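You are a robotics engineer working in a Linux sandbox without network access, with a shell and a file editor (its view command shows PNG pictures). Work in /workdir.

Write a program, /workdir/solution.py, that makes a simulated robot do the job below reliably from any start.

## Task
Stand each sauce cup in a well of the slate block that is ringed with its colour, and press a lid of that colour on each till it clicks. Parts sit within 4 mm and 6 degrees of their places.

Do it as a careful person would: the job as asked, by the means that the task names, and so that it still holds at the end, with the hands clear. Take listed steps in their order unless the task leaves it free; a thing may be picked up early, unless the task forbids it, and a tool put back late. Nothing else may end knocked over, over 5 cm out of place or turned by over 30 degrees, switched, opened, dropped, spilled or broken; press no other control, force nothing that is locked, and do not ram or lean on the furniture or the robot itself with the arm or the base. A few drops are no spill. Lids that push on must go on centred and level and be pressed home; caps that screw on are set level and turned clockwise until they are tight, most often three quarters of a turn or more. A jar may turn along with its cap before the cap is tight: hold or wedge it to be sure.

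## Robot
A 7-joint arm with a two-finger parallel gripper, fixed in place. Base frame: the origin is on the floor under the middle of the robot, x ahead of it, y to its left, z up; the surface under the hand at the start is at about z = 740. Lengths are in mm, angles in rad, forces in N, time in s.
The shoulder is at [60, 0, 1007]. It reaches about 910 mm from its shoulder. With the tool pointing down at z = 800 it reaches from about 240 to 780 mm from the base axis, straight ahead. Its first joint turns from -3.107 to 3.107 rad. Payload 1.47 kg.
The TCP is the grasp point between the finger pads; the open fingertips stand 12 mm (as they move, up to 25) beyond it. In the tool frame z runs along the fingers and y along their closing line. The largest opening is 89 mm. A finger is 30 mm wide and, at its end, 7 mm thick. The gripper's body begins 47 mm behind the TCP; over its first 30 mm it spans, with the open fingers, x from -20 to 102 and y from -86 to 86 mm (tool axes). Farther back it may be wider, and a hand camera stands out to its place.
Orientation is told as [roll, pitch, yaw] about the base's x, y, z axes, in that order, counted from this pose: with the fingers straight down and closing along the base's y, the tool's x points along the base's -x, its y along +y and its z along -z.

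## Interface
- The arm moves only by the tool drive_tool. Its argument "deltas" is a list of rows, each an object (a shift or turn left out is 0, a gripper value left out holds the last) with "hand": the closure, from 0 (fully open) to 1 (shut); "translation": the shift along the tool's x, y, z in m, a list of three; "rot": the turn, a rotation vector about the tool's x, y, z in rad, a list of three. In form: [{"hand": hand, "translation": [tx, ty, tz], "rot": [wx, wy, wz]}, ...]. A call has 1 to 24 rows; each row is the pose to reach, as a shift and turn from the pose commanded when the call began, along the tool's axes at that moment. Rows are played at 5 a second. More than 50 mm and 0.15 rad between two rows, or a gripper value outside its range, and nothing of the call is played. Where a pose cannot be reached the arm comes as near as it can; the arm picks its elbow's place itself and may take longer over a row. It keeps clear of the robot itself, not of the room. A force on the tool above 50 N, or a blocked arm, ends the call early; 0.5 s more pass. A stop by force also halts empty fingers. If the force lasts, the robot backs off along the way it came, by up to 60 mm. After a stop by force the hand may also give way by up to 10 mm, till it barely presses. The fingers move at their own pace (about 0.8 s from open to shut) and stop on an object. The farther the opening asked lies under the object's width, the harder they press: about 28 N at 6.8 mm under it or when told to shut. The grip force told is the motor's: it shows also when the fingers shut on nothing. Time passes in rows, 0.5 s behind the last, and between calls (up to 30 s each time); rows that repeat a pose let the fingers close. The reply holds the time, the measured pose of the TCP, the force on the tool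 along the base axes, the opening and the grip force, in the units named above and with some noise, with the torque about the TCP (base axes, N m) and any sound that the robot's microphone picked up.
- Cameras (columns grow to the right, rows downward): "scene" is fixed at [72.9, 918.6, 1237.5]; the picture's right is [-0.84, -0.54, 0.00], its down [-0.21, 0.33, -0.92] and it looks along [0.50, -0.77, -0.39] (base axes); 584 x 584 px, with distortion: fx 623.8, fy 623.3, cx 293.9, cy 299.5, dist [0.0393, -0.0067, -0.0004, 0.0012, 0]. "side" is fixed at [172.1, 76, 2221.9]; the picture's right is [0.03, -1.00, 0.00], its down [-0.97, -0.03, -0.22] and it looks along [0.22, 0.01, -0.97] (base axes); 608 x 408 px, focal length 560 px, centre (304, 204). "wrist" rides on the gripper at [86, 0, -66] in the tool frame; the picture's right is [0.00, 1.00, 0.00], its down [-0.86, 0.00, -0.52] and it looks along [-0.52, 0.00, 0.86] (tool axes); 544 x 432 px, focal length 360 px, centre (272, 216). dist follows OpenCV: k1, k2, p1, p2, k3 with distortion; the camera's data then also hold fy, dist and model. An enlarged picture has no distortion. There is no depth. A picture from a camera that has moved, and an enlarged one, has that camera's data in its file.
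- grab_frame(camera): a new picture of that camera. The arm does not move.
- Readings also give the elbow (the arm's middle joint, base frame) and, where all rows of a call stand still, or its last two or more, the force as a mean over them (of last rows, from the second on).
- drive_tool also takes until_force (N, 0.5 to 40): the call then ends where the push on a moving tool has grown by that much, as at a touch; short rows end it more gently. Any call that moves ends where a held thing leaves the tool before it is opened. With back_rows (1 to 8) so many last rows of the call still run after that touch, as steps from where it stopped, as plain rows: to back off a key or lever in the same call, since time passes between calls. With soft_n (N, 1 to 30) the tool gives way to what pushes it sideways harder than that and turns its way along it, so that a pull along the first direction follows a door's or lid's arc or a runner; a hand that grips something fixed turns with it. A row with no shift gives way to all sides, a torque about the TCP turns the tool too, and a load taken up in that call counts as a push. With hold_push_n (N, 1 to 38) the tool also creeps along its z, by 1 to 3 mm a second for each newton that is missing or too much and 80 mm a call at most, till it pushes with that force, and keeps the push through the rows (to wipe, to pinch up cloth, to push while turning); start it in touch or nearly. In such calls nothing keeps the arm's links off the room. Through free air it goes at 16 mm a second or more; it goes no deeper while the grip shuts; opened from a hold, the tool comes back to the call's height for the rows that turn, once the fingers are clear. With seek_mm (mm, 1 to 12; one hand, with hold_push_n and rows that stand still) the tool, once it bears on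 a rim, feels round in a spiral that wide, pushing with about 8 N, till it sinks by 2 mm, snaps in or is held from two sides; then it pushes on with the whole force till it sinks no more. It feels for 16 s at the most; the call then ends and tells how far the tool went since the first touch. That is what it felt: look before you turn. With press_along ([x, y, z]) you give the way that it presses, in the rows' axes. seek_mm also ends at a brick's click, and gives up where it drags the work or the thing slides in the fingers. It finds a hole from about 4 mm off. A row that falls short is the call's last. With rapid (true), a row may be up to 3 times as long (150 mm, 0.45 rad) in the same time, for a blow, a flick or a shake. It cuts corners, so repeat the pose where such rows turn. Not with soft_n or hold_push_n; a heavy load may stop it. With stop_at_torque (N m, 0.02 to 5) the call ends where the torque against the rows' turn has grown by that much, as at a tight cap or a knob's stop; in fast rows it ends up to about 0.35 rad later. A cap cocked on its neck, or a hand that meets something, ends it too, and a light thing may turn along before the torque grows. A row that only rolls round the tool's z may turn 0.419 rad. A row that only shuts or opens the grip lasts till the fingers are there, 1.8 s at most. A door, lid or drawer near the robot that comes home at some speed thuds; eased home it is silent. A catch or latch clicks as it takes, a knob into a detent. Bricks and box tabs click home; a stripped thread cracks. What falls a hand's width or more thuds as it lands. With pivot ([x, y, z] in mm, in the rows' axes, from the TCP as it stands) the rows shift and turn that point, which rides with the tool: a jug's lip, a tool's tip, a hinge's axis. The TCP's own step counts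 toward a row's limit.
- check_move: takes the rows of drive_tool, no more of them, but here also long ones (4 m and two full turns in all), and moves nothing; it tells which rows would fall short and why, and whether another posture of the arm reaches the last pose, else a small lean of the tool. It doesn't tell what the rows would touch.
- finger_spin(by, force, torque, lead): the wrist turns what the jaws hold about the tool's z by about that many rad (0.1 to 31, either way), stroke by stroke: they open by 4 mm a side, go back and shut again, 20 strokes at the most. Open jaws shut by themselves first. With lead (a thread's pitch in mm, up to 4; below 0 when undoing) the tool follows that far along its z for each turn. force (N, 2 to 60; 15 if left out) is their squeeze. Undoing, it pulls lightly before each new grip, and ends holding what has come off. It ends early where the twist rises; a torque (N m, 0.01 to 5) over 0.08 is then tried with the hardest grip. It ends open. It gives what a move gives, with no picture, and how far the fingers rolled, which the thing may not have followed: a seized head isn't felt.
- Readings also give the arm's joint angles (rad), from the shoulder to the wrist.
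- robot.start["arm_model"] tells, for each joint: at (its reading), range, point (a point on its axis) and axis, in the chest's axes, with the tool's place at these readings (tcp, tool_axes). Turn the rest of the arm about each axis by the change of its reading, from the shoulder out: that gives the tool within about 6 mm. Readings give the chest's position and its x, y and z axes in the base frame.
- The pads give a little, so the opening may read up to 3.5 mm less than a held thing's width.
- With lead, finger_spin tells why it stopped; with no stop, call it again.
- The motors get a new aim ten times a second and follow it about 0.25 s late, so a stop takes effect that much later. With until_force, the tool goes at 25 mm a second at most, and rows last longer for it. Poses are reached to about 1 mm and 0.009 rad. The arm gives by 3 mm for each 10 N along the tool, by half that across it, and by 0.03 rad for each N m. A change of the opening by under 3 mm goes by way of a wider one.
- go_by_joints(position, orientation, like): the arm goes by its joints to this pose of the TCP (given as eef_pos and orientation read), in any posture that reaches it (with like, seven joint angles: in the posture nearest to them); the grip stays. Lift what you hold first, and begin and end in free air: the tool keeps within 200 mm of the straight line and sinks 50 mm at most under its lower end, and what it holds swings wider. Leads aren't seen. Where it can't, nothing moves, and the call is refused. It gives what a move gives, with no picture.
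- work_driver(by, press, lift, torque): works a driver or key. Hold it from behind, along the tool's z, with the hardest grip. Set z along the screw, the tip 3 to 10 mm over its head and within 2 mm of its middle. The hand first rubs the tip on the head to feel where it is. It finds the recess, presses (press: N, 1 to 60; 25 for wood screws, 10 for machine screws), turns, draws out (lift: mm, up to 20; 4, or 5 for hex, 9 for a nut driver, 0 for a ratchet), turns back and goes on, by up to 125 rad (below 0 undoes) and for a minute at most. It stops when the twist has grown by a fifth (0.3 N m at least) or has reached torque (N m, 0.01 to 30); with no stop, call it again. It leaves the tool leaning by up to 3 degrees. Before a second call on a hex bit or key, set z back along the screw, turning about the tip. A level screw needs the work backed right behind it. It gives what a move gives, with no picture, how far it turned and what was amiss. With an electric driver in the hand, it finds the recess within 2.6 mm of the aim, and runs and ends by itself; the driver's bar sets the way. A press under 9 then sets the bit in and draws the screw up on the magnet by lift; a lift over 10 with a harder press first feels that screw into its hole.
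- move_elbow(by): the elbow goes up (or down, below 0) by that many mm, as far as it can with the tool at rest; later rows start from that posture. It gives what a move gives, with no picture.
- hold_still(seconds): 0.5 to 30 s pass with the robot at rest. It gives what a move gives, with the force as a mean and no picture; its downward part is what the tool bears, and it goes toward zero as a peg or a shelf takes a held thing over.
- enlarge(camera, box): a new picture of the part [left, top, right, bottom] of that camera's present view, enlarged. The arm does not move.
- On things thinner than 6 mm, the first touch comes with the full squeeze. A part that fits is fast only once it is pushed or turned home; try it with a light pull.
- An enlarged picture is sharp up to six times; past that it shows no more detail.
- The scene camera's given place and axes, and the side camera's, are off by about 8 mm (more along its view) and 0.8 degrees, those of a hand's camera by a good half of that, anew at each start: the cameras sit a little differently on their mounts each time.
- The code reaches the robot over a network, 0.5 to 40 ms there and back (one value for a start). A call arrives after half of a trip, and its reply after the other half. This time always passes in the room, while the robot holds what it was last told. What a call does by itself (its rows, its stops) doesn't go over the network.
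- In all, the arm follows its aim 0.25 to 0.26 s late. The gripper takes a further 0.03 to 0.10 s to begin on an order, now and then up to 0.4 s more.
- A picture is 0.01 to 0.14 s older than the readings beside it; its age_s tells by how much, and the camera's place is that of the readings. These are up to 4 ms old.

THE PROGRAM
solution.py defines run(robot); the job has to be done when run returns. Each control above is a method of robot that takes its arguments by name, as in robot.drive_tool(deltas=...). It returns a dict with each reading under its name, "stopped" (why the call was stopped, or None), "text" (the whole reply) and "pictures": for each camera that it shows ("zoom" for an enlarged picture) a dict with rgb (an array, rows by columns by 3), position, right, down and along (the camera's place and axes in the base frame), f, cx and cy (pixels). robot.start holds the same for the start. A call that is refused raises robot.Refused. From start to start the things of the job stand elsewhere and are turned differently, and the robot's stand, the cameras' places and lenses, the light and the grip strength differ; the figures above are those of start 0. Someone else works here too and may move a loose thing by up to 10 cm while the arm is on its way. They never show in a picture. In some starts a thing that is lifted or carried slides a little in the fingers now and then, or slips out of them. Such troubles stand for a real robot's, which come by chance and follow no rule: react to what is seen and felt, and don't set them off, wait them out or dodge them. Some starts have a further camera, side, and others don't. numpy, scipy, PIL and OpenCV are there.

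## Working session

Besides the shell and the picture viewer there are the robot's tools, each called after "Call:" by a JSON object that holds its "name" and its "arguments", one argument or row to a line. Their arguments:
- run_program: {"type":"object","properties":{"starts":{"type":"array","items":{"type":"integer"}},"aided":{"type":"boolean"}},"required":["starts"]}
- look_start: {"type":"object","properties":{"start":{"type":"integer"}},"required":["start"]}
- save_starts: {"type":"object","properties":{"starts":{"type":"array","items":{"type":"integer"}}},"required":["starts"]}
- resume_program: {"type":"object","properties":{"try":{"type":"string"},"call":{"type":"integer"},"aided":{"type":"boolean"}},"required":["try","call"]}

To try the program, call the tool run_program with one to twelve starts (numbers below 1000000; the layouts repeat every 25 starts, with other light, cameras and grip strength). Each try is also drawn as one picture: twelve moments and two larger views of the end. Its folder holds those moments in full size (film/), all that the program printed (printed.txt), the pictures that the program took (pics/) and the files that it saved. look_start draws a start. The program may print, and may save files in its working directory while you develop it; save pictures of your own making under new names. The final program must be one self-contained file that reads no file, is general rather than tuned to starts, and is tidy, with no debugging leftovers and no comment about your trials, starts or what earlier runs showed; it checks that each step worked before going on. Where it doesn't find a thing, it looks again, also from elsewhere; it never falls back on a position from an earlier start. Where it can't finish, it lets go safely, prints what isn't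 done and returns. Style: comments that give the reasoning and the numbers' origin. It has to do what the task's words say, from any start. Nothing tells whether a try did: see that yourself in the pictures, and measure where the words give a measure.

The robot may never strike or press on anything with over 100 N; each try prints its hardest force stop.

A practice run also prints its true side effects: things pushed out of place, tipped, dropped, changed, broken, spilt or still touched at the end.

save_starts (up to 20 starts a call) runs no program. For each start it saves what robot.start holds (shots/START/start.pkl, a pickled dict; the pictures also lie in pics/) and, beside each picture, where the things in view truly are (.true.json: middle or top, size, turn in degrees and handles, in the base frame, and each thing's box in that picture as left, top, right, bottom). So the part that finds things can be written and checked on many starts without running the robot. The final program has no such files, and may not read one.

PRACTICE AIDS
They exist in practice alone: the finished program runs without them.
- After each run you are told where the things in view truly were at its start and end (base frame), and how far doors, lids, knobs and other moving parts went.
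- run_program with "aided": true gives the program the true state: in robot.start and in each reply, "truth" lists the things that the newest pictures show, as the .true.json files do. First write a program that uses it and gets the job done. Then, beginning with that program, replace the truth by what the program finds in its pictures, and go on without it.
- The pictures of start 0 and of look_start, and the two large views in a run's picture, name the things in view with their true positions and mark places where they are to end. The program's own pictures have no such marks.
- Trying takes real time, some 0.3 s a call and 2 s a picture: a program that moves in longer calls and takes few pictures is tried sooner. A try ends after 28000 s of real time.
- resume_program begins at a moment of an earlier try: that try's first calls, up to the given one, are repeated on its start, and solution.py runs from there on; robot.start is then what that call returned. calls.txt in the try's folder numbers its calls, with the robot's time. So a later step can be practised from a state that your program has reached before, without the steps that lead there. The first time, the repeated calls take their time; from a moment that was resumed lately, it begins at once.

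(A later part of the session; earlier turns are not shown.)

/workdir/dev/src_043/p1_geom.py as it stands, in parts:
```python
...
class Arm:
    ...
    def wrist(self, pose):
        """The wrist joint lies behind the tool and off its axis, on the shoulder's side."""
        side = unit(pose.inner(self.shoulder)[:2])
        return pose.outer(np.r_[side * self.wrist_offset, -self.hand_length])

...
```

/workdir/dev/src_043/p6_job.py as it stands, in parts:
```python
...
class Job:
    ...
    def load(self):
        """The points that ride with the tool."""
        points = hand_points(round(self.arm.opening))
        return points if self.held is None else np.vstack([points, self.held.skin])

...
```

Call:
{"name": "run_program", "arguments": {
  "starts": [436,437,438,439,440,441,442,443,444,445,446,447]
}}

```text
start 436: the program ran to its end; ended at 469 s after 422 calls; force stops 0; side effects: none; picture: runs/043_start436/film.png
truly, at the start (base frame, mm): slate sauce block middle [608.0, 64.0, 754.0], turned -90.0 degrees; tartar sauce cup middle [413.0, 347.0, 758.0], turned 180.0 degrees; hot sauce cup middle [592.0, 273.0, 766.0], turned 84.0 degrees; tartar sauce cup middle [458.0, 234.0, 758.0], turned -29.0 degrees; mustard sauce cup middle [600.0, 371.0, 766.0], turned -47.0 degrees; tartar sauce cup middle [818.0, 311.0, 758.0], turned -163.0 degrees; hot sauce cup middle [695.0, 254.0, 766.0], turned -145.0 degrees; cream cup lid middle [492.0, -251.0, 753.0], turned -53.0 degrees; red cup lid middle [591.0, -148.0, 753.0], turned 85.0 degrees; cream cup lid middle [634.0, -323.0, 750.0], turned -167.0 degrees; yellow cup lid middle [725.0, -227.0, 753.0], turned 78.0 degrees; cream cup lid middle [685.0, -133.0, 753.0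], turned 173.0 degrees; red cup lid middle [422.0, -42.0, 745.0], turned 97.0 degrees; brown cup board middle [610.0, 320.0, 744.0], turned -90.0 degrees; blue lid board middle [610.0, -210.0, 744.0], turned -90.0 degrees
truly, at the end (base frame, mm): slate sauce block middle [608.0, 64.0, 754.0], turned -90.0 degrees; tartar sauce cup middle [649.0, 145.0, 770.0], turned -178.0 degrees; hot sauce cup middle [568.0, -18.0, 770.0], turned 84.0 degrees; tartar sauce cup middle [649.0, -17.0, 770.0], turned -28.0 degrees; mustard sauce cup middle [569.0, 147.0, 770.0], turned -46.0 degrees; tartar sauce cup middle [567.0, 65.0, 770.0], turned -163.0 degrees; hot sauce cup middle [650.0, 62.0, 770.0], turned -145.0 degrees; cream cup lid middle [567.0, 65.0, 787.0], turned -52.0 degrees; red cup lid middle [568.0, -18.0, 787.0], turned 85.0 degrees; cream cup lid middle [649.0, -17.0, 787.0], turned -165.0 degrees; yellow cup lid middle [569.0, 147.0, 787.0], turned 78.0 degrees; cream cup lid middle [649.0, 145.0, 787.0], turned 174.0 degrees; red cup lid middle [650.0, 62.0, 787.0], turned 97.0 degrees; sauce cup leaflet middle [863.0, 40.0, 873.0], turned -92.0 degrees; brown cup board middle [610.0, 320.0, 744.0], turned -90.0 degrees; blue lid board middle [610.0, -210.0, 744.0], turned -90.0 degrees
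All cups stand in their wells, and all lids have clicked on.

start 437: the program ran to its end; ended at 502 s after 443 calls; force stops 0; side effects: none; picture: runs/043_start437/film.png
truly, at the start (base frame, mm): slate sauce block middle [657.0, 163.0, 754.0], turned 92.0 degrees; tartar sauce cup middle [665.0, 534.0, 763.0], turned -43.0 degrees; hot sauce cup middle [421.0, 374.0, 758.0], turned 139.0 degrees; tartar sauce cup middle [544.0, 441.0, 766.0], turned -99.0 degrees; mustard sauce cup middle [405.0, 472.0, 758.0], turned -62.0 degrees; tartar sauce cup middle [553.0, 519.0, 766.0], turned 142.0 degrees; hot sauce cup middle [417.0, 148.0, 758.0], turned -40.0 degrees; cream cup lid middle [463.0, -17.0, 749.0], turned -94.0 degrees; red cup lid middle [556.0, -98.0, 753.0], turned -87.0 degrees; cream cup lid middle [491.0, -186.0, 753.0], turned -52.0 degrees; yellow cup lid middle [648.0, -261.0, 745.0], turned -36.0 degrees; cream cup lid middle [703.0, -26.0, 753.0], turned 9.0 degrees; red cup lid middle [890.0, -106.0, 745.0], turned -177.0 degrees
truly, at the end (base frame, mm): slate sauce block middle [657.0, 163.0, 754.0], turned 92.0 degrees; tartar sauce cup middle [613.0, 244.0, 770.0], turned -45.0 degrees; hot sauce cup middle [617.0, 163.0, 770.0], turned 140.0 degrees; tartar sauce cup middle [619.0, 80.0, 770.0], turned -99.0 degrees; mustard sauce cup middle [702.0, 83.0, 770.0], turned -63.0 degrees; tartar sauce cup middle [699.0, 165.0, 770.0], turned 142.0 degrees; hot sauce cup middle [696.0, 245.0, 770.0], turned -40.0 degrees; cream cup lid middle [699.0, 165.0, 787.0], turned -94.0 degrees; red cup lid middle [696.0, 245.0, 787.0], turned -87.0 degrees; cream cup lid middle [619.0, 80.0, 787.0], turned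 -52.0 degrees; yellow cup lid middle [702.0, 83.0, 787.0], turned -37.0 degrees; cream cup lid middle [613.0, 244.0, 787.0], turned 9.0 degrees; red cup lid middle [617.0, 163.0, 787.0], turned -177.0 degrees; sauce cup leaflet middle [865.0, 155.0, 873.0], turned -90.0 degrees; blue lid board middle [607.0, -118.0, 744.0], turned -91.0 degrees; brown cup board middle [610.0, 420.0, 744.0], turned -90.0 degrees
All cups stand in their wells, and all lids have clicked on.

start 438: the program ran to its end; ended at 491 s after 451 calls; force stops 0; side effects: none; picture: runs/043_start438/film.png
truly, at the start (base frame, mm): slate sauce block middle [609.0, 123.0, 754.0], turned -93.0 degrees; tartar sauce cup middle [718.0, 440.0, 766.0], turned -38.0 degrees; hot sauce cup middle [421.0, 179.0, 758.0], turned 158.0 degrees; tartar sauce cup middle [368.0, 288.0, 758.0], turned -104.0 degrees; mustard sauce cup middle [618.0, 447.0, 766.0], turned 149.0 degrees; tartar sauce cup middle [475.0, 413.0, 763.0], turned -172.0 degrees; hot sauce cup middle [574.0, 345.0, 766.0], turned 102.0 degrees; cream cup lid middle [584.0, -253.0, 753.0], turned 60.0 degrees; red cup lid middle [405.0, -108.0, 745.0], turned 102.0 degrees; cream cup lid middle [472.0, -268.0, 749.0], turned 172.0 degrees; yellow cup lid middle [491.0, -181.0, 753.0], turned -154.0 degrees; cream cup lid middle [740.0, -273.0, 749.0], turned 33.0 degrees; red cup lid middle [438.0, 75.0, 745.0], turned 136.0 degrees; brown cup board middle [610.0, 370.0, 744.0], turned -90.0 degrees
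truly, at the end (base frame, mm): slate sauce block middle [609.0, 123.0, 754.0], turned -93.0 degrees; tartar sauce cup middle [568.0, 126.0, 770.0], turned -37.0 degrees; hot sauce cup middle [651.0, 122.0, 770.0], turned 158.0 degrees; tartar sauce cup middle [648.0, 41.0, 770.0], turned -105.0 degrees; mustard sauce cup middle [573.0, 208.0, 770.0], turned 151.0 degrees; tartar sauce cup middle [654.0, 204.0, 770.0], turned -173.0 degrees; hot sauce cup middle [566.0, 44.0, 770.0], turned 102.0 degrees; cream cup lid middle [654.0, 204.0, 787.0], turned 60.0 degrees; red cup lid middle [566.0, 44.0, 787.0], turned 102.0 degrees; cream cup lid middle [648.0, 41.0, 787.0], turned -150.0 degrees; yellow cup lid middle [573.0, 208.0, 787.0], turned -154.0 degrees; cream cup lid middle [568.0, 126.0, 787.0], turned 33.0 degrees; red cup lid middle [651.0, 122.0, 787.0], turned 136.0 degrees; sauce cup leaflet middle [860.0, 104.0, 873.0], turned -91.0 degrees; brown cup board middle [610.0, 370.0, 744.0], turned -90.0 degrees; blue lid board middle [610.0, -160.0, 744.0], turned -90.0 degrees
Setback: the cream lid is not in the fingers.
All cups stand in their wells, and all lids have clicked on.

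start 439: the program ran to its end; ended at 495 s after 444 calls; force stops 0; side effects: none; picture: runs/043_start439/film.png
truly, at the start (base frame, mm): slate sauce block middle [566.0, -7.0, 754.0], turned -173.0 degrees; tartar sauce cup middle [771.0, 251.0, 766.0], turned -93.0 degrees; hot sauce cup middle [410.0, 143.0, 758.0], turned -171.0 degrees; tartar sauce cup middle [542.0, 141.0, 758.0], turned -109.0 degrees; mustard sauce cup middle [772.0, 395.0, 764.0], turned -41.0 degrees; tartar sauce cup middle [580.0, 321.0, 766.0], turned -178.0 degrees; hot sauce cup middle [467.0, 383.0, 758.0], turned -17.0 degrees; cream cup lid middle [578.0, -306.0, 753.0], turned -90.0 degrees; red cup lid middle [622.0, -203.0, 753.0], turned 153.0 degrees; cream cup lid middle [708.0, -295.0, 753.0], turned 37.0 degrees; yellow cup lid middle [798.0, -317.0, 750.0], turned -6.0 degrees; cream cup lid middle [475.0, -340.0, 745.0], turned 178.0 degrees; red cup lid middle [556.0, -394.0, 745.0], turned 81.0 degrees
truly, at the end (base frame, mm): slate sauce block middle [566.0, -7.0, 754.0], turned -173.0 degrees; tartar sauce cup middle [489.0, -58.0, 770.0], turned -92.0 degrees; hot sauce cup middle [569.0, -50.0, 770.0], turned -162.0 degrees; tartar sauce cup middle [654.0, -39.0, 770.0], turned -107.0 degrees; mustard sauce cup middle [644.0, 44.0, 770.0], turned -43.0 degrees; tartar sauce cup middle [563.0, 34.0, 770.0], turned -178.0 degrees; hot sauce cup middle [480.0, 25.0, 770.0], turned -17.0 degrees; cream cup lid middle [563.0, 34.0, 787.0], turned -89.0 degrees; red cup lid middle [480.0, 25.0, 787.0], turned 153.0 degrees; cream cup lid middle [489.0, -58.0, 787.0], turned 38.0 degrees; yellow cup lid middle [644.0, 44.0,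 787.0], turned -6.0 degrees; cream cup lid middle [654.0, -39.0, 787.0], turned 180.0 degrees; red cup lid middle [569.0, -50.0, 787.0], turned 82.0 degrees; sauce cup leaflet middle [909.0, -14.0, 873.0], turned -90.0 degrees; blue lid board middle [660.0, -260.0, 744.0], turned -90.0 degrees; brown cup board middle [661.0, 285.0, 744.0], turned -89.0 degrees
All cups stand in their wells, and all lids have clicked on.

start 440: the program ran to its end; ended at 506 s after 454 calls; force stops 0; side effects: none; picture: runs/043_start440/film.png
truly, at the start (base frame, mm): slate sauce block middle [460.0, 150.0, 754.0], turned 162.0 degrees; tartar sauce cup middle [663.0, 445.0, 766.0], turned 78.0 degrees; hot sauce cup middle [469.0, 473.0, 762.0], turned -104.0 degrees; tartar sauce cup middle [400.0, 394.0, 758.0], turned -58.0 degrees; mustard sauce cup middle [581.0, 496.0, 766.0], turned -84.0 degrees; tartar sauce cup middle [578.0, 591.0, 758.0], turned -61.0 degrees; hot sauce cup middle [663.0, 254.0, 758.0], turned 120.0 degrees; cream cup lid middle [677.0, -275.0, 745.0], turned -136.0 degrees; red cup lid middle [815.0, -115.0, 745.0], turned -74.0 degrees; cream cup lid middle [692.0, -156.0, 753.0], turned -90.0 degrees; yellow cup lid middle [557.0, -82.0, 753.0], turned -42.0 degrees; cream cup lid middle [701.0, -31.0, 753.0], turned -157.0 degrees; red cup lid middle [711.0, 168.0, 745.0], turned -68.0 degrees; blue lid board middle [610.0, -110.0, 744.0], turned -90.0 degrees; sauce cup leaflet middle [865.0, 155.0, 873.0], turned -90.0 degrees
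truly, at the end (base frame, mm): slate sauce block middle [460.0, 150.0, 754.0], turned 162.0 degrees; tartar sauce cup middle [369.0, 136.0, 770.0], turned 75.0 degrees; hot sauce cup middle [448.0, 111.0, 770.0], turned -102.0 degrees; tartar sauce cup middle [526.0, 87.0, 770.0], turned -58.0 degrees; mustard sauce cup middle [552.0, 165.0, 770.0], turned -84.0 degrees; tartar sauce cup middle [473.0, 189.0, 770.0], turned -60.0 degrees; hot sauce cup middle [393.0, 216.0, 770.0], turned 121.0 degrees; cream cup lid middle [526.0, 87.0, 787.0], turned -136.0 degrees; red cup lid middle [448.0, 111.0, 787.0], turned -71.0 degrees; cream cup lid middle [473.0, 189.0, 787.0], turned -90.0 degrees; yellow cup lid middle [552.0, 165.0, 787.0], turned -42.0 degrees; cream cup lid middle [369.0, 136.0, 787.0], turned -158.0 degrees; red cup lid middle [393.0, 216.0, 787.0], turned -68.0 degrees; brown cup board middle [610.0, 420.0, 744.0], turned -90.0 degrees; sauce cup leaflet middle [865.0, 155.0, 873.0], turned -90.0 degrees; blue lid board middle [610.0, -110.0, 744.0], turned -90.0 degrees
Setback: the yellow cup is not in the fingers.
All cups stand in their wells, and all lids have clicked on.

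start 441: the program ran to its end; ended at 546 s after 471 calls; force stops 0; side effects: none; picture: runs/043_start441/film.png
truly, at the start (base frame, mm): slate sauce block middle [605.0, 55.0, 754.0], turned -90.0 degrees; tartar sauce cup middle [701.0, 396.0, 766.0], turned 107.0 degrees; hot sauce cup middle [382.0, 370.0, 758.0], turned -51.0 degrees; tartar sauce cup middle [604.0, 287.0, 766.0], turned -8.0 degrees; mustard sauce cup middle [680.0, 227.0, 766.0], turned 92.0 degrees; tartar sauce cup middle [604.0, 455.0, 761.0], turned -39.0 degrees; hot sauce cup middle [411.0, 218.0, 758.0], turned -54.0 degrees; cream cup lid middle [820.0, -213.0, 745.0], turned 98.0 degrees; red cup lid middle [420.0, -256.0, 745.0], turned 92.0 degrees; cream cup lid middle [652.0, -326.0, 750.0], turned -1.0 degrees; yellow cup lid middle [451.0, -39.0, 745.0], turned 122.0 degrees; cream cup lid middle [692.0, -164.0, 753.0], turned -90.0 degrees; red cup lid middle [452.0, -355.0, 745.0], turned 105.0 degrees; blue lid board middle [610.0, -210.0, 744.0], turned -90.0 degrees
truly, at the end (base frame, mm): slate sauce block middle [605.0, 55.0, 754.0], turned -90.0 degrees; tartar sauce cup middle [565.0, 57.0, 770.0], turned 107.0 degrees; hot sauce cup middle [648.0, 55.0, 770.0], turned -51.0 degrees; tartar sauce cup middle [646.0, -25.0, 770.0], turned -7.0 degrees; mustard sauce cup middle [566.0, 137.0, 770.0], turned 92.0 degrees; tartar sauce cup middle [646.0, 137.0, 770.0], turned -166.0 degrees; hot sauce cup middle [565.0, -27.0, 770.0], turned -53.0 degrees; cream cup lid middle [565.0, 57.0, 787.0], turned 98.0 degrees; red cup lid middle [648.0, 55.0, 787.0], turned 93.0 degrees; cream cup lid middle [646.0, -25.0, 787.0], turned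 -1.0 degrees; yellow cup lid middle [566.0, 137.0, 787.0], turned 123.0 degrees; cream cup lid middle [646.0, 137.0, 787.0], turned -91.0 degrees; red cup lid middle [565.0, -27.0, 787.0], turned 105.0 degrees; sauce cup leaflet middle [859.0, 145.0, 873.0], turned -90.0 degrees; brown cup board middle [610.0, 320.0, 744.0], turned -90.0 degrees; blue lid board middle [610.0, -210.0, 744.0], turned -90.0 degrees
All cups stand in their wells, and all lids have clicked on.

start 442: the program ran to its end; ended at 499 s after 440 calls; force stops 0; side effects: none; picture: runs/043_start442/film.png
truly, at the start (base frame, mm): slate sauce block middle [605.0, -45.0, 754.0], turned -90.0 degrees; tartar sauce cup middle [705.0, 153.0, 766.0], turned -69.0 degrees; hot sauce cup middle [720.0, 330.0, 764.0], turned -143.0 degrees; tartar sauce cup middle [729.0, -12.0, 758.0], turned 91.0 degrees; mustard sauce cup middle [403.0, 140.0, 758.0], turned -39.0 degrees; tartar sauce cup middle [545.0, 335.0, 762.0], turned -164.0 degrees; hot sauce cup middle [563.0, 207.0, 766.0], turned 1.0 degrees; cream cup lid middle [685.0, -491.0, 745.0], turned 26.0 degrees; red cup lid middle [611.0, -353.0, 753.0], turned 3.0 degrees; cream cup lid middle [407.0, -347.0, 745.0], turned 105.0 degrees; yellow cup lid middle [427.0, -154.0, 745.0], turned 87.0 degrees; cream cup lid middle [558.0, -255.0, 753.0], turned -175.0 degrees; red cup lid middle [567.0, -469.0, 745.0], turned -106.0 degrees; blue lid board middle [610.0, -310.0, 744.0], turned -90.0 degrees
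truly, at the end (base frame, mm): slate sauce block middle [605.0, -45.0, 754.0], turned -90.0 degrees; tartar sauce cup middle [647.0, -128.0, 770.0], turned -68.0 degrees; hot sauce cup middle [645.0, -46.0, 770.0], turned -139.0 degrees; tartar sauce cup middle [565.0, -45.0, 770.0], turned 91.0 degrees; mustard sauce cup middle [565.0, 36.0, 770.0], turned -33.0 degrees; tartar sauce cup middle [648.0, 37.0, 770.0], turned -162.0 degrees; hot sauce cup middle [565.0, -127.0, 770.0], turned 2.0 degrees; cream cup lid middle [647.0, -128.0, 787.0], turned 27.0 degrees; red cup lid middle [645.0, -46.0, 787.0], turned 3.0 degrees; cream cup lid middle [565.0, -45.0, 787.0], turned 105.0 degrees; yellow cup lid middle [565.0, 36.0, 787.0], turned 86.0 degrees; cream cup lid middle [648.0, 37.0, 787.0], turned -175.0 degrees; red cup lid middle [565.0, -127.0, 787.0], turned -102.0 degrees; sauce cup leaflet middle [866.0, -27.0, 873.0], turned -90.0 degrees; brown cup board middle [610.0, 220.0, 744.0], turned -90.0 degrees; blue lid board middle [610.0, -310.0, 744.0], turned -90.0 degrees
Setback: the red lid is not in the fingers.
All cups stand in their wells, and all lids have clicked on.

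start 443: the program ran to its end; ended at 593 s after 514 calls; force stops 0; side effects: none; picture: runs/043_start443/film.png
truly, at the start (base frame, mm): slate sauce block middle [557.0, 17.0, 754.0], turned -91.0 degrees; tartar sauce cup middle [404.0, 312.0, 758.0], turned -155.0 degrees; hot sauce cup middle [492.0, 440.0, 758.0], turned -31.0 degrees; tartar sauce cup middle [646.0, 356.0, 766.0], turned 79.0 degrees; mustard sauce cup middle [817.0, 294.0, 758.0], turned 162.0 degrees; tartar sauce cup middle [692.0, 155.0, 762.0], turned -164.0 degrees; hot sauce cup middle [413.0, 190.0, 758.0], turned -35.0 degrees; cream cup lid middle [560.0, -184.0, 753.0], turned -58.0 degrees; red cup lid middle [517.0, -383.0, 749.0], turned 80.0 degrees; cream cup lid middle [381.0, -203.0, 745.0], turned 177.0 degrees; yellow cup lid middle [839.0, -318.0, 745.0], turned 151.0 degrees; cream cup lid middle [691.0, -172.0, 753.0], turned 124.0 degrees; red cup lid middle [621.0, -356.0, 753.0], turned -152.0 degrees; brown cup board middle [610.0, 270.0, 744.0], turned -90.0 degrees
truly, at the end (base frame, mm): slate sauce block middle [557.0, 17.0, 754.0], turned -91.0 degrees; tartar sauce cup middle [516.0, 17.0, 770.0], turned -155.0 degrees; hot sauce cup middle [599.0, 16.0, 770.0], turned -31.0 degrees; tartar sauce cup middle [600.0, 98.0, 770.0], turned 78.0 degrees; mustard sauce cup middle [519.0, 99.0, 770.0], turned -146.0 degrees; tartar sauce cup middle [597.0, -67.0, 770.0], turned -166.0 degrees; hot sauce cup middle [513.0, -65.0, 770.0], turned -35.0 degrees; cream cup lid middle [516.0, 17.0, 787.0], turned -59.0 degrees; red cup lid middle [513.0, -65.0, 787.0], turned 87.0 degrees; cream cup lid middle [597.0, -67.0,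 787.0], turned 177.0 degrees; yellow cup lid middle [519.0, 99.0, 787.0], turned 150.0 degrees; cream cup lid middle [600.0, 98.0, 787.0], turned 122.0 degrees; red cup lid middle [599.0, 16.0, 787.0], turned -152.0 degrees; sauce cup leaflet middle [867.0, -3.0, 873.0], turned -91.0 degrees; brown cup board middle [610.0, 270.0, 744.0], turned -90.0 degrees; blue lid board middle [610.0, -260.0, 744.0], turned -90.0 degrees
Setback: the yellow cup is not in the fingers.
All cups stand in their wells, and all lids have clicked on.

start 444: the program ran to its end; ended at 499 s after 448 calls; force stops 0; side effects: none; picture: runs/043_start444/film.png
truly, at the start (base frame, mm): slate sauce block middle [606.0, 15.0, 754.0], turned -91.0 degrees; tartar sauce cup middle [524.0, 427.0, 758.0], turned -173.0 degrees; hot sauce cup middle [367.0, 322.0, 758.0], turned 34.0 degrees; tartar sauce cup middle [419.0, -22.0, 758.0], turned -158.0 degrees; mustard sauce cup middle [459.0, 100.0, 758.0], turned 63.0 degrees; tartar sauce cup middle [727.0, 352.0, 766.0], turned -158.0 degrees; hot sauce cup middle [652.0, 214.0, 766.0], turned 78.0 degrees; cream cup lid middle [549.0, -280.0, 753.0], turned -124.0 degrees; red cup lid middle [435.0, -108.0, 745.0], turned -11.0 degrees; cream cup lid middle [827.0, -262.0, 745.0], turned -21.0 degrees; yellow cup lid middle [382.0, -271.0, 745.0], turned -79.0 degrees; cream cup lid middle [677.0, -196.0, 753.0], turned 88.0 degrees; red cup lid middle [589.0, -409.0, 745.0], turned -106.0 degrees; brown cup board middle [610.0, 270.0, 744.0], turned -90.0 degrees
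truly, at the end (base frame, mm): slate sauce block middle [606.0, 15.0, 754.0], turned -91.0 degrees; tartar sauce cup middle [567.0, 17.0, 770.0], turned -172.0 degrees; hot sauce cup middle [648.0, 16.0, 770.0], turned 34.0 degrees; tartar sauce cup middle [650.0, 97.0, 770.0], turned -158.0 degrees; mustard sauce cup middle [568.0, 98.0, 770.0], turned 63.0 degrees; tartar sauce cup middle [647.0, -68.0, 770.0], turned -158.0 degrees; hot sauce cup middle [566.0, -66.0, 770.0], turned 77.0 degrees; cream cup lid middle [567.0, 17.0, 787.0], turned -124.0 degrees; red cup lid middle [648.0, 16.0, 787.0], turned -11.0 degrees; cream cup lid middle [647.0, -68.0, 787.0], turned -21.0 degrees; yellow cup lid middle [568.0, 98.0, 787.0], turned -80.0 degrees; cream cup lid middle [650.0, 97.0, 787.0], turned 88.0 degrees; red cup lid middle [566.0, -66.0, 787.0], turned -106.0 degrees; sauce cup leaflet middle [858.0, 46.0, 873.0], turned -91.0 degrees; brown cup board middle [610.0, 270.0, 744.0], turned -90.0 degrees; blue lid board middle [610.0, -260.0, 744.0], turned -90.0 degrees
Setback: the fingers met something on the way to the cream cup.
All cups stand in their wells, and all lids have clicked on.

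start 445: the program ran to its end; ended at 454 s after 415 calls; force stops 0; side effects: none; picture: runs/043_start445/film.png
truly, at the start (base frame, mm): slate sauce block middle [466.0, -57.0, 754.0], turned -169.0 degrees; tartar sauce cup middle [694.0, 229.0, 766.0], turned 92.0 degrees; hot sauce cup middle [586.0, 287.0, 766.0], turned -107.0 degrees; tartar sauce cup middle [638.0, 386.0, 758.0], turned 92.0 degrees; mustard sauce cup middle [349.0, 158.0, 758.0], turned 110.0 degrees; tartar sauce cup middle [432.0, 106.0, 758.0], turned -158.0 degrees; hot sauce cup middle [423.0, 190.0, 758.0], turned -85.0 degrees; cream cup lid middle [375.0, -400.0, 745.0], turned -143.0 degrees; red cup lid middle [688.0, 63.0, 745.0], turned 74.0 degrees; cream cup lid middle [792.0, -323.0, 745.0], turned 18.0 degrees; yellow cup lid middle [703.0, -260.0, 753.0], turned 72.0 degrees; cream cup lid middle [403.0, -229.0, 745.0], turned 139.0 degrees; red cup lid middle [536.0, -430.0, 749.0], turned 121.0 degrees; brown cup board middle [610.0, 220.0, 744.0], turned -90.0 degrees
truly, at the end (base frame, mm): slate sauce block middle [466.0, -57.0, 754.0], turned -169.0 degrees; tartar sauce cup middle [393.0, -112.0, 770.0], turned 92.0 degrees; hot sauce cup middle [378.0, -32.0, 770.0], turned -106.0 degrees; tartar sauce cup middle [459.0, -16.0, 770.0], turned 92.0 degrees; mustard sauce cup middle [540.0, -2.0, 770.0], turned 113.0 degrees; tartar sauce cup middle [555.0, -81.0, 770.0], turned -158.0 degrees; hot sauce cup middle [474.0, -96.0, 770.0], turned -86.0 degrees; cream cup lid middle [555.0, -81.0, 787.0], turned -142.0 degrees; red cup lid middle [378.0, -32.0, 787.0], turned 74.0 degrees; cream cup lid middle [393.0, -112.0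, 787.0], turned 18.0 degrees; yellow cup lid middle [540.0, -2.0, 787.0], turned 72.0 degrees; cream cup lid middle [459.0, -16.0, 787.0], turned 139.0 degrees; red cup lid middle [474.0, -96.0, 787.0], turned 121.0 degrees; brown cup board middle [610.0, 220.0, 744.0], turned -90.0 degrees; blue lid board middle [610.0, -310.0, 744.0], turned -90.0 degrees; sauce cup leaflet middle [863.0, -48.0, 873.0], turned -91.0 degrees
All cups stand in their wells, and all lids have clicked on.

start 446: the program ran to its end; ended at 466 s after 415 calls; force stops 0; side effects: none; picture: runs/043_start446/film.png
truly, at the start (base frame, mm): slate sauce block middle [445.0, -44.0, 754.0], turned -19.0 degrees; tartar sauce cup middle [713.0, 302.0, 766.0], turned -153.0 degrees; hot sauce cup middle [474.0, 271.0, 763.0], turned 5.0 degrees; tartar sauce cup middle [582.0, 372.0, 758.0], turned 176.0 degrees; mustard sauce cup middle [657.0, 36.0, 758.0], turned -13.0 degrees; tartar sauce cup middle [503.0, 185.0, 766.0], turned 66.0 degrees; hot sauce cup middle [653.0, -42.0, 758.0], turned 116.0 degrees; cream cup lid middle [438.0, -227.0, 745.0], turned 70.0 degrees; red cup lid middle [663.0, -214.0, 753.0], turned -163.0 degrees; cream cup lid middle [756.0, -398.0, 749.0], turned 125.0 degrees; yellow cup lid middle [421.0, -431.0, 745.0], turned -15.0 degrees; cream cup lid middle [730.0, -308.0, 753.0], turned 69.0 degrees; red cup lid middle [674.0, -125.0, 745.0], turned -29.0 degrees; blue lid board middle [610.0, -310.0, 744.0], turned -90.0 degrees
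truly, at the end (base frame, mm): slate sauce block middle [445.0, -44.0, 754.0], turned -19.0 degrees; tartar sauce cup middle [382.0, 22.0, 770.0], turned -153.0 degrees; hot sauce cup middle [512.0, -108.0, 770.0], turned 4.0 degrees; tartar sauce cup middle [538.0, -30.0, 770.0], turned 176.0 degrees; mustard sauce cup middle [357.0, -56.0, 770.0], turned -9.0 degrees; tartar sauce cup middle [433.0, -83.0, 770.0], turned 66.0 degrees; hot sauce cup middle [459.0, -6.0, 770.0], turned 116.0 degrees; cream cup lid middle [382.0, 22.0, 787.0], turned 71.0 degrees; red cup lid middle [512.0, -108.0, 787.0], turned -163.0 degrees; cream cup lid middle [538.0, -30.0, 787.0], turned 125.0 degrees; yellow cup lid middle [357.0, -56.0, 787.0], turned -13.0 degrees; cream cup lid middle [433.0, -83.0, 787.0], turned 69.0 degrees; red cup lid middle [459.0, -6.0, 787.0], turned -29.0 degrees; brown cup board middle [607.0, 237.0, 744.0], turned -92.0 degrees; sauce cup leaflet middle [867.0, -18.0, 873.0], turned -86.0 degrees; blue lid board middle [610.0, -310.0, 744.0], turned -90.0 degrees
All cups stand in their wells, and all lids have clicked on.

start 447: the program ran to its end; ended at 462 s after 417 calls; force stops 0; side effects: none; picture: runs/043_start447/film.png
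truly, at the start (base frame, mm): slate sauce block middle [604.0, -67.0, 754.0], turned -89.0 degrees; tartar sauce cup middle [806.0, 268.0, 758.0], turned -148.0 degrees; hot sauce cup middle [560.0, 159.0, 766.0], turned -58.0 degrees; tartar sauce cup middle [444.0, 65.0, 758.0], turned 165.0 degrees; mustard sauce cup middle [604.0, 337.0, 762.0], turned -19.0 degrees; tartar sauce cup middle [678.0, 141.0, 766.0], turned 54.0 degrees; hot sauce cup middle [512.0, 402.0, 758.0], turned 4.0 degrees; cream cup lid middle [801.0, -329.0, 745.0], turned 55.0 degrees; red cup lid middle [464.0, -117.0, 745.0], turned 70.0 degrees; cream cup lid middle [403.0, -264.0, 745.0], turned 111.0 degrees; yellow cup lid middle [494.0, -398.0, 753.0], turned 3.0 degrees; cream cup lid middle [464.0, -27.0, 745.0], turned 70.0 degrees; red cup lid middle [585.0, -445.0, 750.0], turned 42.0 degrees; brown cup board middle [610.0, 220.0, 744.0], turned -90.0 degrees
truly, at the end (base frame, mm): slate sauce block middle [604.0, -67.0, 754.0], turned -89.0 degrees; tartar sauce cup middle [645.0, 15.0, 770.0], turned -145.0 degrees; hot sauce cup middle [566.0, -149.0, 770.0], turned -57.0 degrees; tartar sauce cup middle [647.0, -147.0, 770.0], turned 164.0 degrees; mustard sauce cup middle [563.0, 16.0, 770.0], turned -19.0 degrees; tartar sauce cup middle [562.0, -67.0, 770.0], turned 54.0 degrees; hot sauce cup middle [646.0, -66.0, 770.0], turned 4.0 degrees; cream cup lid middle [645.0, 15.0, 787.0], turned 55.0 degrees; red cup lid middle [646.0, -66.0, 787.0], turned 70.0 degrees; cream cup lid middle [562.0, -67.0, 787.0], turned 111.0 degrees; yellow cup lid middle [563.0, 16.0, 787.0], turned 3.0 degrees; cream cup lid middle [647.0, -147.0, 787.0], turned 69.0 degrees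; red cup lid middle [566.0, -149.0, 787.0], turned 43.0 degrees; sauce cup leaflet middle [858.0, -28.0, 873.0], turned -91.0 degrees; brown cup board middle [610.0, 220.0, 744.0], turned -90.0 degrees; blue lid board middle [597.0, -326.0, 744.0], turned -82.0 degrees
All cups stand in their wells, and all lids have clicked on.
```

```bash
cd /workdir; ls runs/043_start447 runs/043_start447/film; cat > dev/chk043.py <<'E'
import numpy as np
D={436:((608,64,-90),[(649,145),(568,-18),(649,-17),(569,147),(567,65),(650,62)]),
437:((657,163,92),[(613,244),(617,163),(619,80),(702,83),(699,165),(696,245)]),
438:((609,123,-93),[(568,126),(651,122),(648,41),(573,208),(654,204),(566,44)]),
439:((566,-7,-173),[(489,-58),(569,-50),(654,-39),(644,44),(563,34),(480,25)]),
440:((460,150,162),[(369,136),(448,111),(526,87),(552,165),(473,189),(393,216)]),
441:((605,55,-90),[(565,57),(648,55),(646,-25),(566,137),(646,137),(565,-27)]),
442:((605,-45,-90),[(647,-128),(645,-46),(565,-45),(565,36),(648,37),(565,-127)]),
443:((557,17,-91),[(516,17),(599,16),(600,98),(519,99),(597,-67),(513,-65)]),
444:((606,15,-91),[(567,17),(648,16),(650,97),(568,98),(647,-68),(566,-66)]),
445:((466,-57,-169),[(393,-112),(378,-32),(459,-16),(540,-2),(555,-81),(474,-96)]),
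446:((445,-44,-19),[(382,22),(512,-108),(538,-30),(357,-56),(433,-83),(459,-6)]),
447:((604,-67,-89),[(645,15),(566,-149),(647,-147),(563,16),(562,-67),(646,-66)])}
for s,((x,y,a),cups) in D.items():
    a=np.radians(a);R=np.array([[np.cos(a),-np.sin(a)],[np.sin(a),np.cos(a)]])
    L=(np.array(cups)-[x,y])@R; W=np.c_[np.round(L[:,0]/82)*82,np.sign(L[:,1])*41]
    print(s,np.linalg.norm(L-W,axis=1).round(1),[(c,int(w[0]/82),int(w[1]/41)) for c,w in sorted(zip('crcycr',map(tuple,W)))])
E
python3 dev/chk043.py
```

```text
runs/043_start447:
calls.txt
film
film.png
pics
printed.txt
solution.py

runs/043_start447/film:
00_0s.png
01_21s.png
02_53s.png
03_76s.png
04_102s.png
05_130s.png
06_155s.png
07_195s.png
08_243s.png
09_301s.png
10_372s.png
11_462s.png
436 [1.  1.  1.  2.2 1.  2.2] [('c', -1, 1), ('c', 0, -1), ('c', 1, 1), ('r', 0, 1), ('r', 1, -1), ('y', -1, -1)]
437 [0.5 1.7 0.4 1.3 1.2 1.6] [('c', -1, 1), ('c', 0, -1), ('c', 1, 1), ('r', 0, 1), ('r', 1, -1), ('y', -1, -1)]
438 [0.9 1.6 3.1 1.2 1.3 2.4] [('c', -1, 1), ('c', 0, -1), ('c', 1, 1), ('r', 0, 1), ('r', 1, -1), ('y', -1, -1)]
439 [0.7 3.  2.1 1.6 2.  1.4] [('c', -1, 1), ('c', 0, -1), ('c', 1, 1), ('r', 0, 1), ('r', 1, -1), ('y', -1, -1)]
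440 [0.5 0.7 1.5 1.9 0.3 2.4] [('c', -1, 1), ('c', 0, -1), ('c', 1, 1), ('r', 0, 1), ('r', 1, -1), ('y', -1, -1)]
441 [2.2 2.  2.  2.  0.  1. ] [('c', -1, 1), ('c', 0, -1), ('c', 1, 1), ('r', 0, 1), ('r', 1, -1), ('y', -1, -1)]
442 [1.4 1.4 1.  1.4 2.  1. ] [('c', -1, 1), ('c', 0, -1), ('c', 1, 1), ('r', 0, 1), ('r', 1, -1), ('y', -1, -1)]
443 [0.7 1.  0.6 1.7 1.4 1.7] [('c', -1, 1), ('c', 0, -1), ('c', 1, 1), ('r', 0, 1), ('r', 1, -1), ('y', -1, -1)]
444 [2.4 2.  1.7 1.6 1.5 2.4] [('c', -1, 1), ('c', 0, -1), ('c', 1, 1), ('r', 0, 1), ('r', 1, -1), ('y', -1, -1)]
445 [1.  0.5 1.1 1.6 0.9 1.3] [('c', -1, 1), ('c', 0, -1), ('c', 1, 1), ('r', 0, 1), ('r', 1, -1), ('y', -1, -1)]
446 [1.3 3.2 2.9 2.9 1.4 1. ] [('c', -1, 1), ('c', 0, -1), ('c', 1, 1), ('r', 0, 1), ('r', 1, -1), ('y', -1, -1)]
447 [1.6 1.7 1.4 2.2 1.2 1. ] [('c', -1, 1), ('c', 0, -1), ('c', 1, 1), ('r', 0, 1), ('r', 1, -1), ('y', -1, -1)]
```

View /workdir/runs/043_start447/film.png

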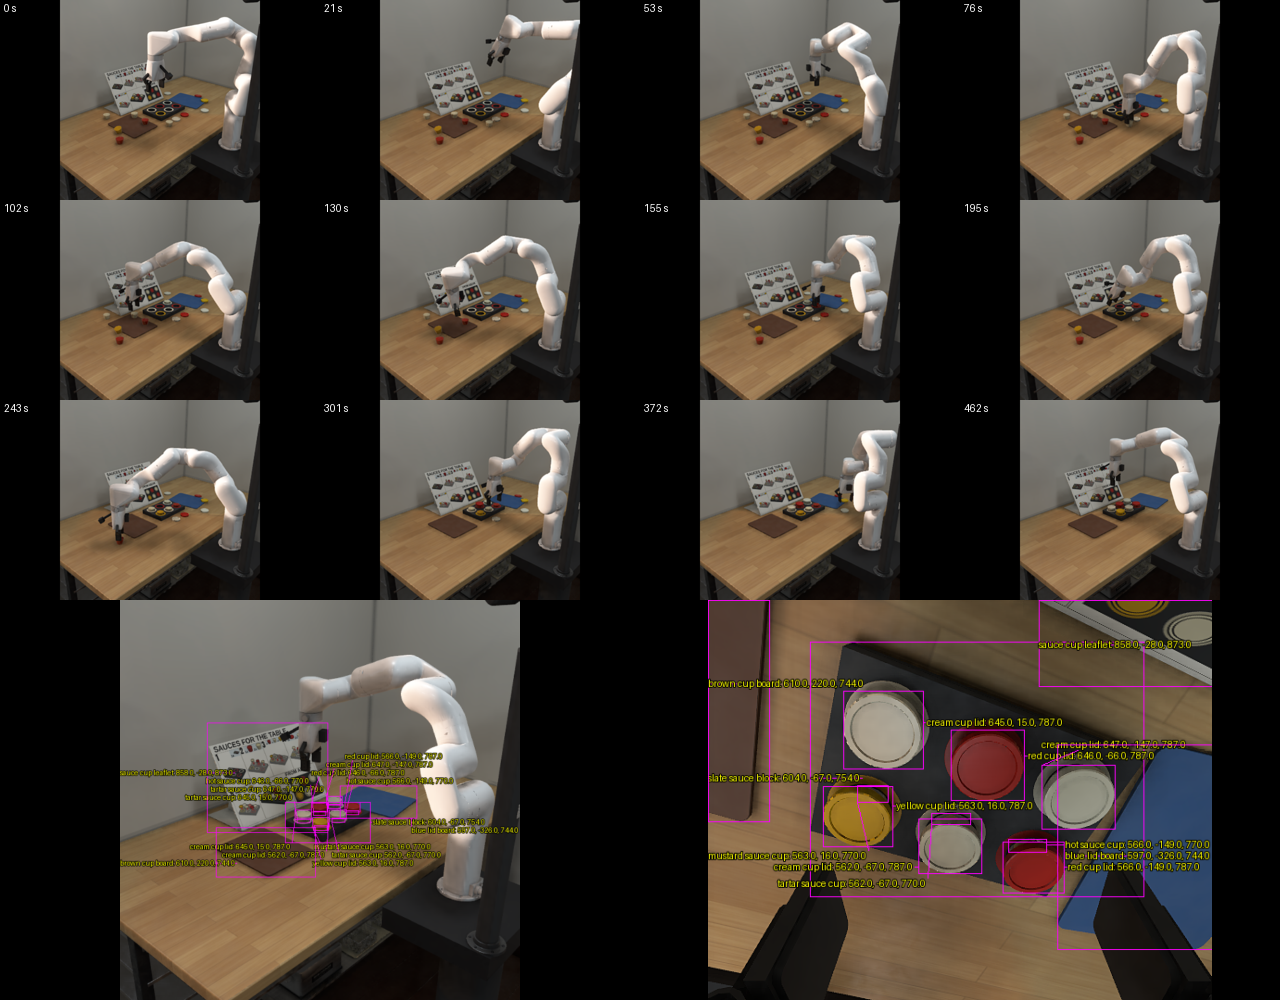

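```bash
cd /workdir; python3 - <<'E'
from PIL import Image
import glob
a=Image.open('runs/043_start447/film/00_0s.png').convert('RGB');b=Image.open('runs/043_start447/film/11_462s.png').convert('RGB')
print(a.size)
box=(290,250,460,340)
W=Image.new('RGB',(1360,360+3*270))
W.paste(a.crop(box).resize((680,360),Image.LANCZOS),(0,0));W.paste(b.crop(box).resize((680,360),Image.LANCZOS),(680,0))
for i,s in enumerate(range(436,448)):
    f=sorted(glob.glob(f'runs/043_start{s}/pics/*wrist.png'))[-1]
    W.paste(Image.open(f).convert('RGB').resize((340,270)),(340*(i%4),360+270*(i//4)))
W.save('dev/end043.png')
E
grep -h "" runs/043_start44[0-4]/printed.txt | head -20; grep -n -i "stop\|thud" runs/043_start444/calls.txt | head -5; head -c 600 runs/043_start444/calls.txt
```

```text
(640, 400)
Setback: the yellow cup is not in the fingers.
All cups stand in their wells, and all lids have clicked on.
All cups stand in their wells, and all lids have clicked on.
Setback: the red lid is not in the fingers.
All cups stand in their wells, and all lids have clicked on.
Setback: the yellow cup is not in the fingers.
All cups stand in their wells, and all lids have clicked on.
Setback: the fingers met something on the way to the cream cup.
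All cups stand in their wells, and all lids have clicked on.
1 3.5 s go_by_joints
2 3.5 s check_move
3 5.2 s drive_tool
4 6.2 s hold_still
5 6.2 s grab_frame
6 6.3 s check_move
7 7.8 s drive_tool
8 8.8 s hold_still
9 8.9 s grab_frame
10 8.9 s check_move
11 10.6 s drive_tool
12 11.6 s hold_still
13 11.6 s grab_frame
14 11.7 s check_move
15 13.2 s drive_tool
16 14.2 s hold_still
17 14.2 s grab_frame
18 14.3 s check_move
19 15.8 s drive_tool
20 16.8 s hold_still
21 16.9 s grab_frame
22 16.9 s check_move
23 18.2 s drive_tool
24 19.2 s hold_still
25 19.2 s grab_frame
26 19.2 s check_move
27 21.9 s drive_tool
28 23.0 s hold_still
29 23.0 s grab_frame
30 23.0 
```

View /workdir/dev/end043.png

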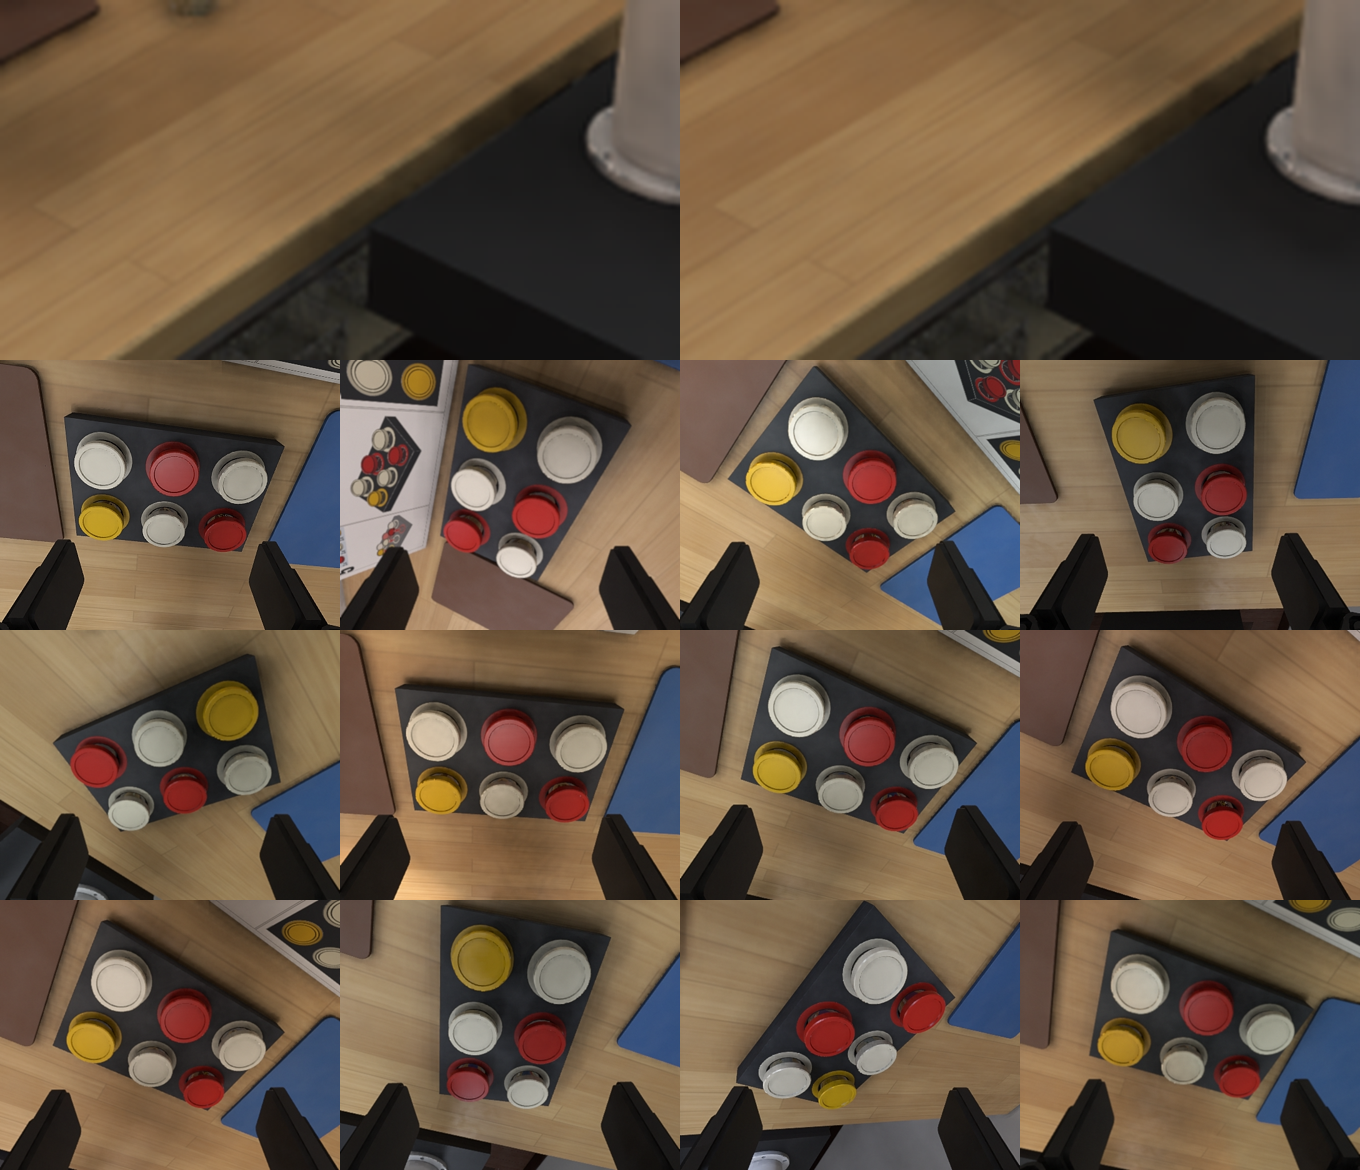

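```bash
cd /workdir; python3 - <<'E'
from PIL import Image,ImageDraw
import glob
a=Image.open('runs/043_start447/film/00_0s.png').convert('RGB');b=Image.open('runs/043_start447/film/11_462s.png').convert('RGB')
box=(270,165,440,255)
fs=sorted(glob.glob('runs/043_start444/pics/*wrist.png'))[13:43]
W=Image.new('RGB',(1360,360+5*180))
W.paste(a.crop(box).resize((680,360),Image.LANCZOS),(0,0));W.paste(b.crop(box).resize((680,360),Image.LANCZOS),(680,0))
for i,f in enumerate(fs):
    im=Image.open(f).convert('RGB').resize((226,180)); ImageDraw.Draw(im).text((2,2),f.split('/')[-1][:3],fill='cyan')
    W.paste(im,(226*(i%6),360+180*(i//6)))
W.save('dev/end043b.png')
E
grep -l -r "blue lid board" shots/22/pics/*.true.json 2>/dev/null | head -1 | xargs -r python3 -c "
import json,sys
d=json.load(open(sys.argv[1]))
d=d if isinstance(d,list) else d.get('things',d)
print([t for t in d if 'blue' in str(t)])"
```

```text
[{'name': 'blue lid board', 'centre': [597.0, -326.0, 744.0], 'size': [200.0, 250.0, 8.0], 'yaw': -82.0, 'tilt': 0, 'foot_top_z': [740.0, 748.0], 'box': [253, 256, 363, 292]}]
```

View /workdir/dev/end043b.png

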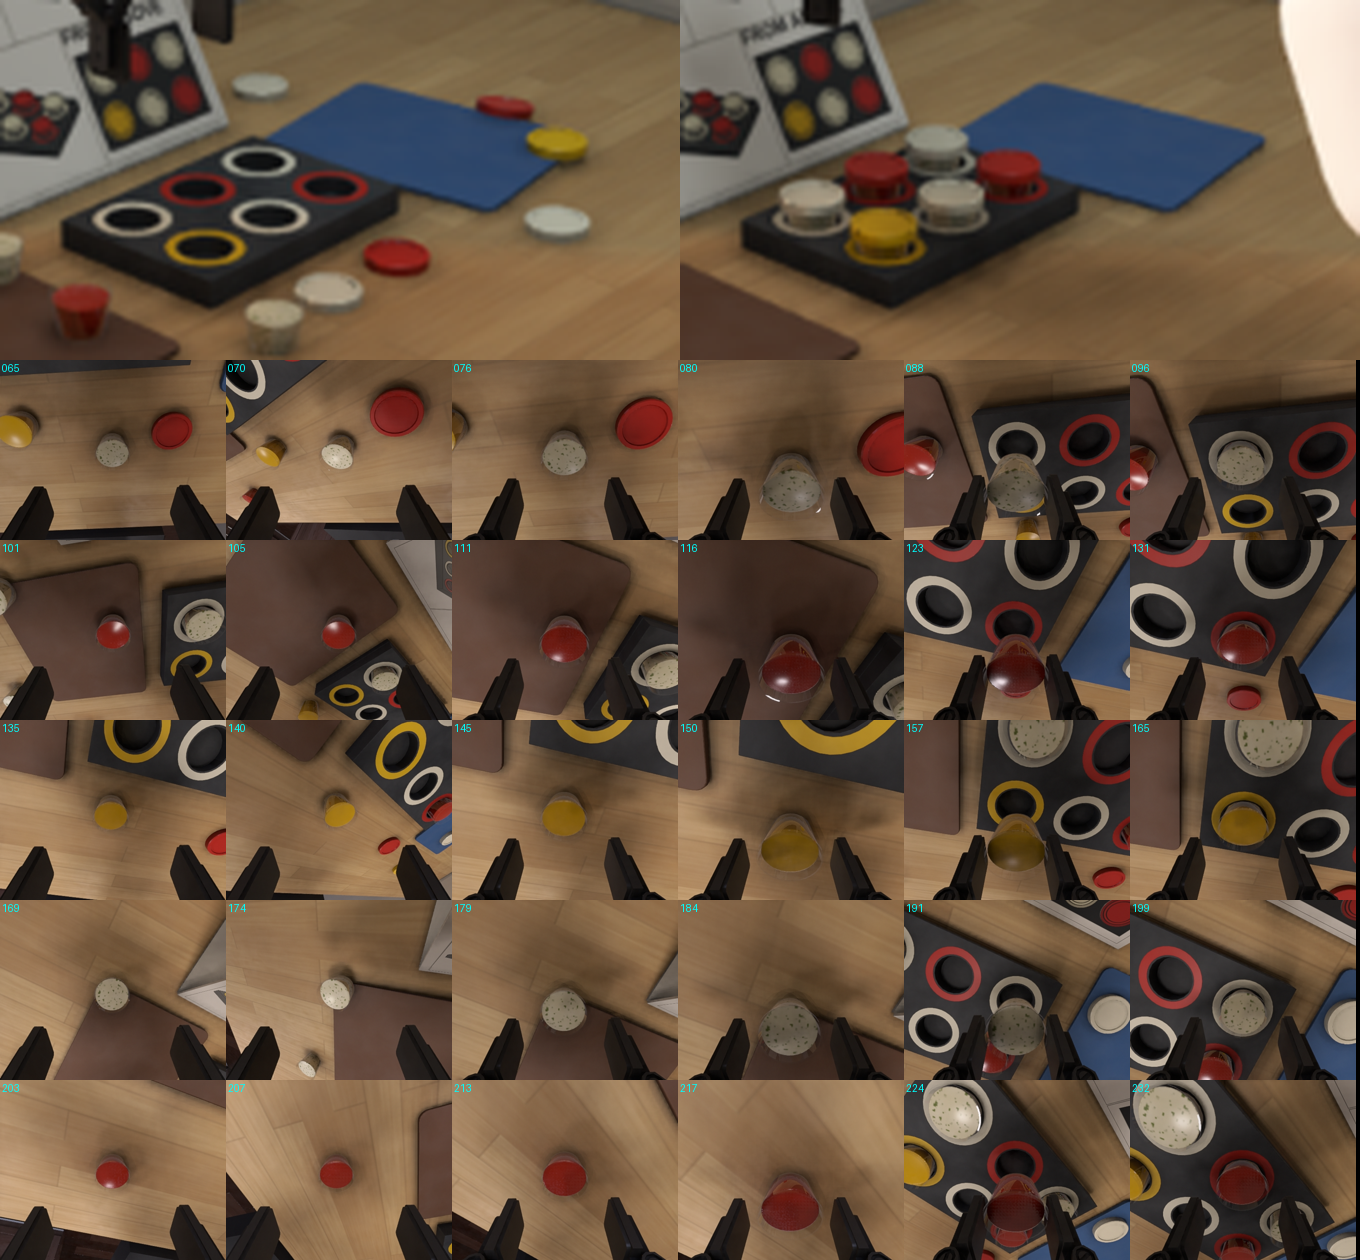

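```bash
cd /workdir; cat > dev/strip.py <<'E'
import sys,glob
from PIL import Image,ImageDraw
out=sys.argv[1]; fs=[]
for a in sys.argv[2:]:
    r,i,j=a.split(':'); fs+=sorted(glob.glob(f'runs/{r}/pics/*wrist.png'))[int(i):int(j)]
n=6 if len(fs)<=36 else 10; w=1360//n; h=w*432//544
W=Image.new('RGB',(1360,h*((len(fs)+n-1)//n)))
for i,f in enumerate(fs):
    im=Image.open(f).convert('RGB').resize((w,h)); ImageDraw.Draw(im).text((2,2),f.split('/')[1][-3:]+' '+f.split('/')[-1][:3],fill='cyan')
    W.paste(im,(w*(i%n),h*(i//n)))
W.save(out)
E
python3 dev/strip.py dev/s1.png 043_start444:43:55;  python3 dev/strip.py dev/s2.png 043_start441:13:63 043_start443:13:73
```

```text
(no output)
```

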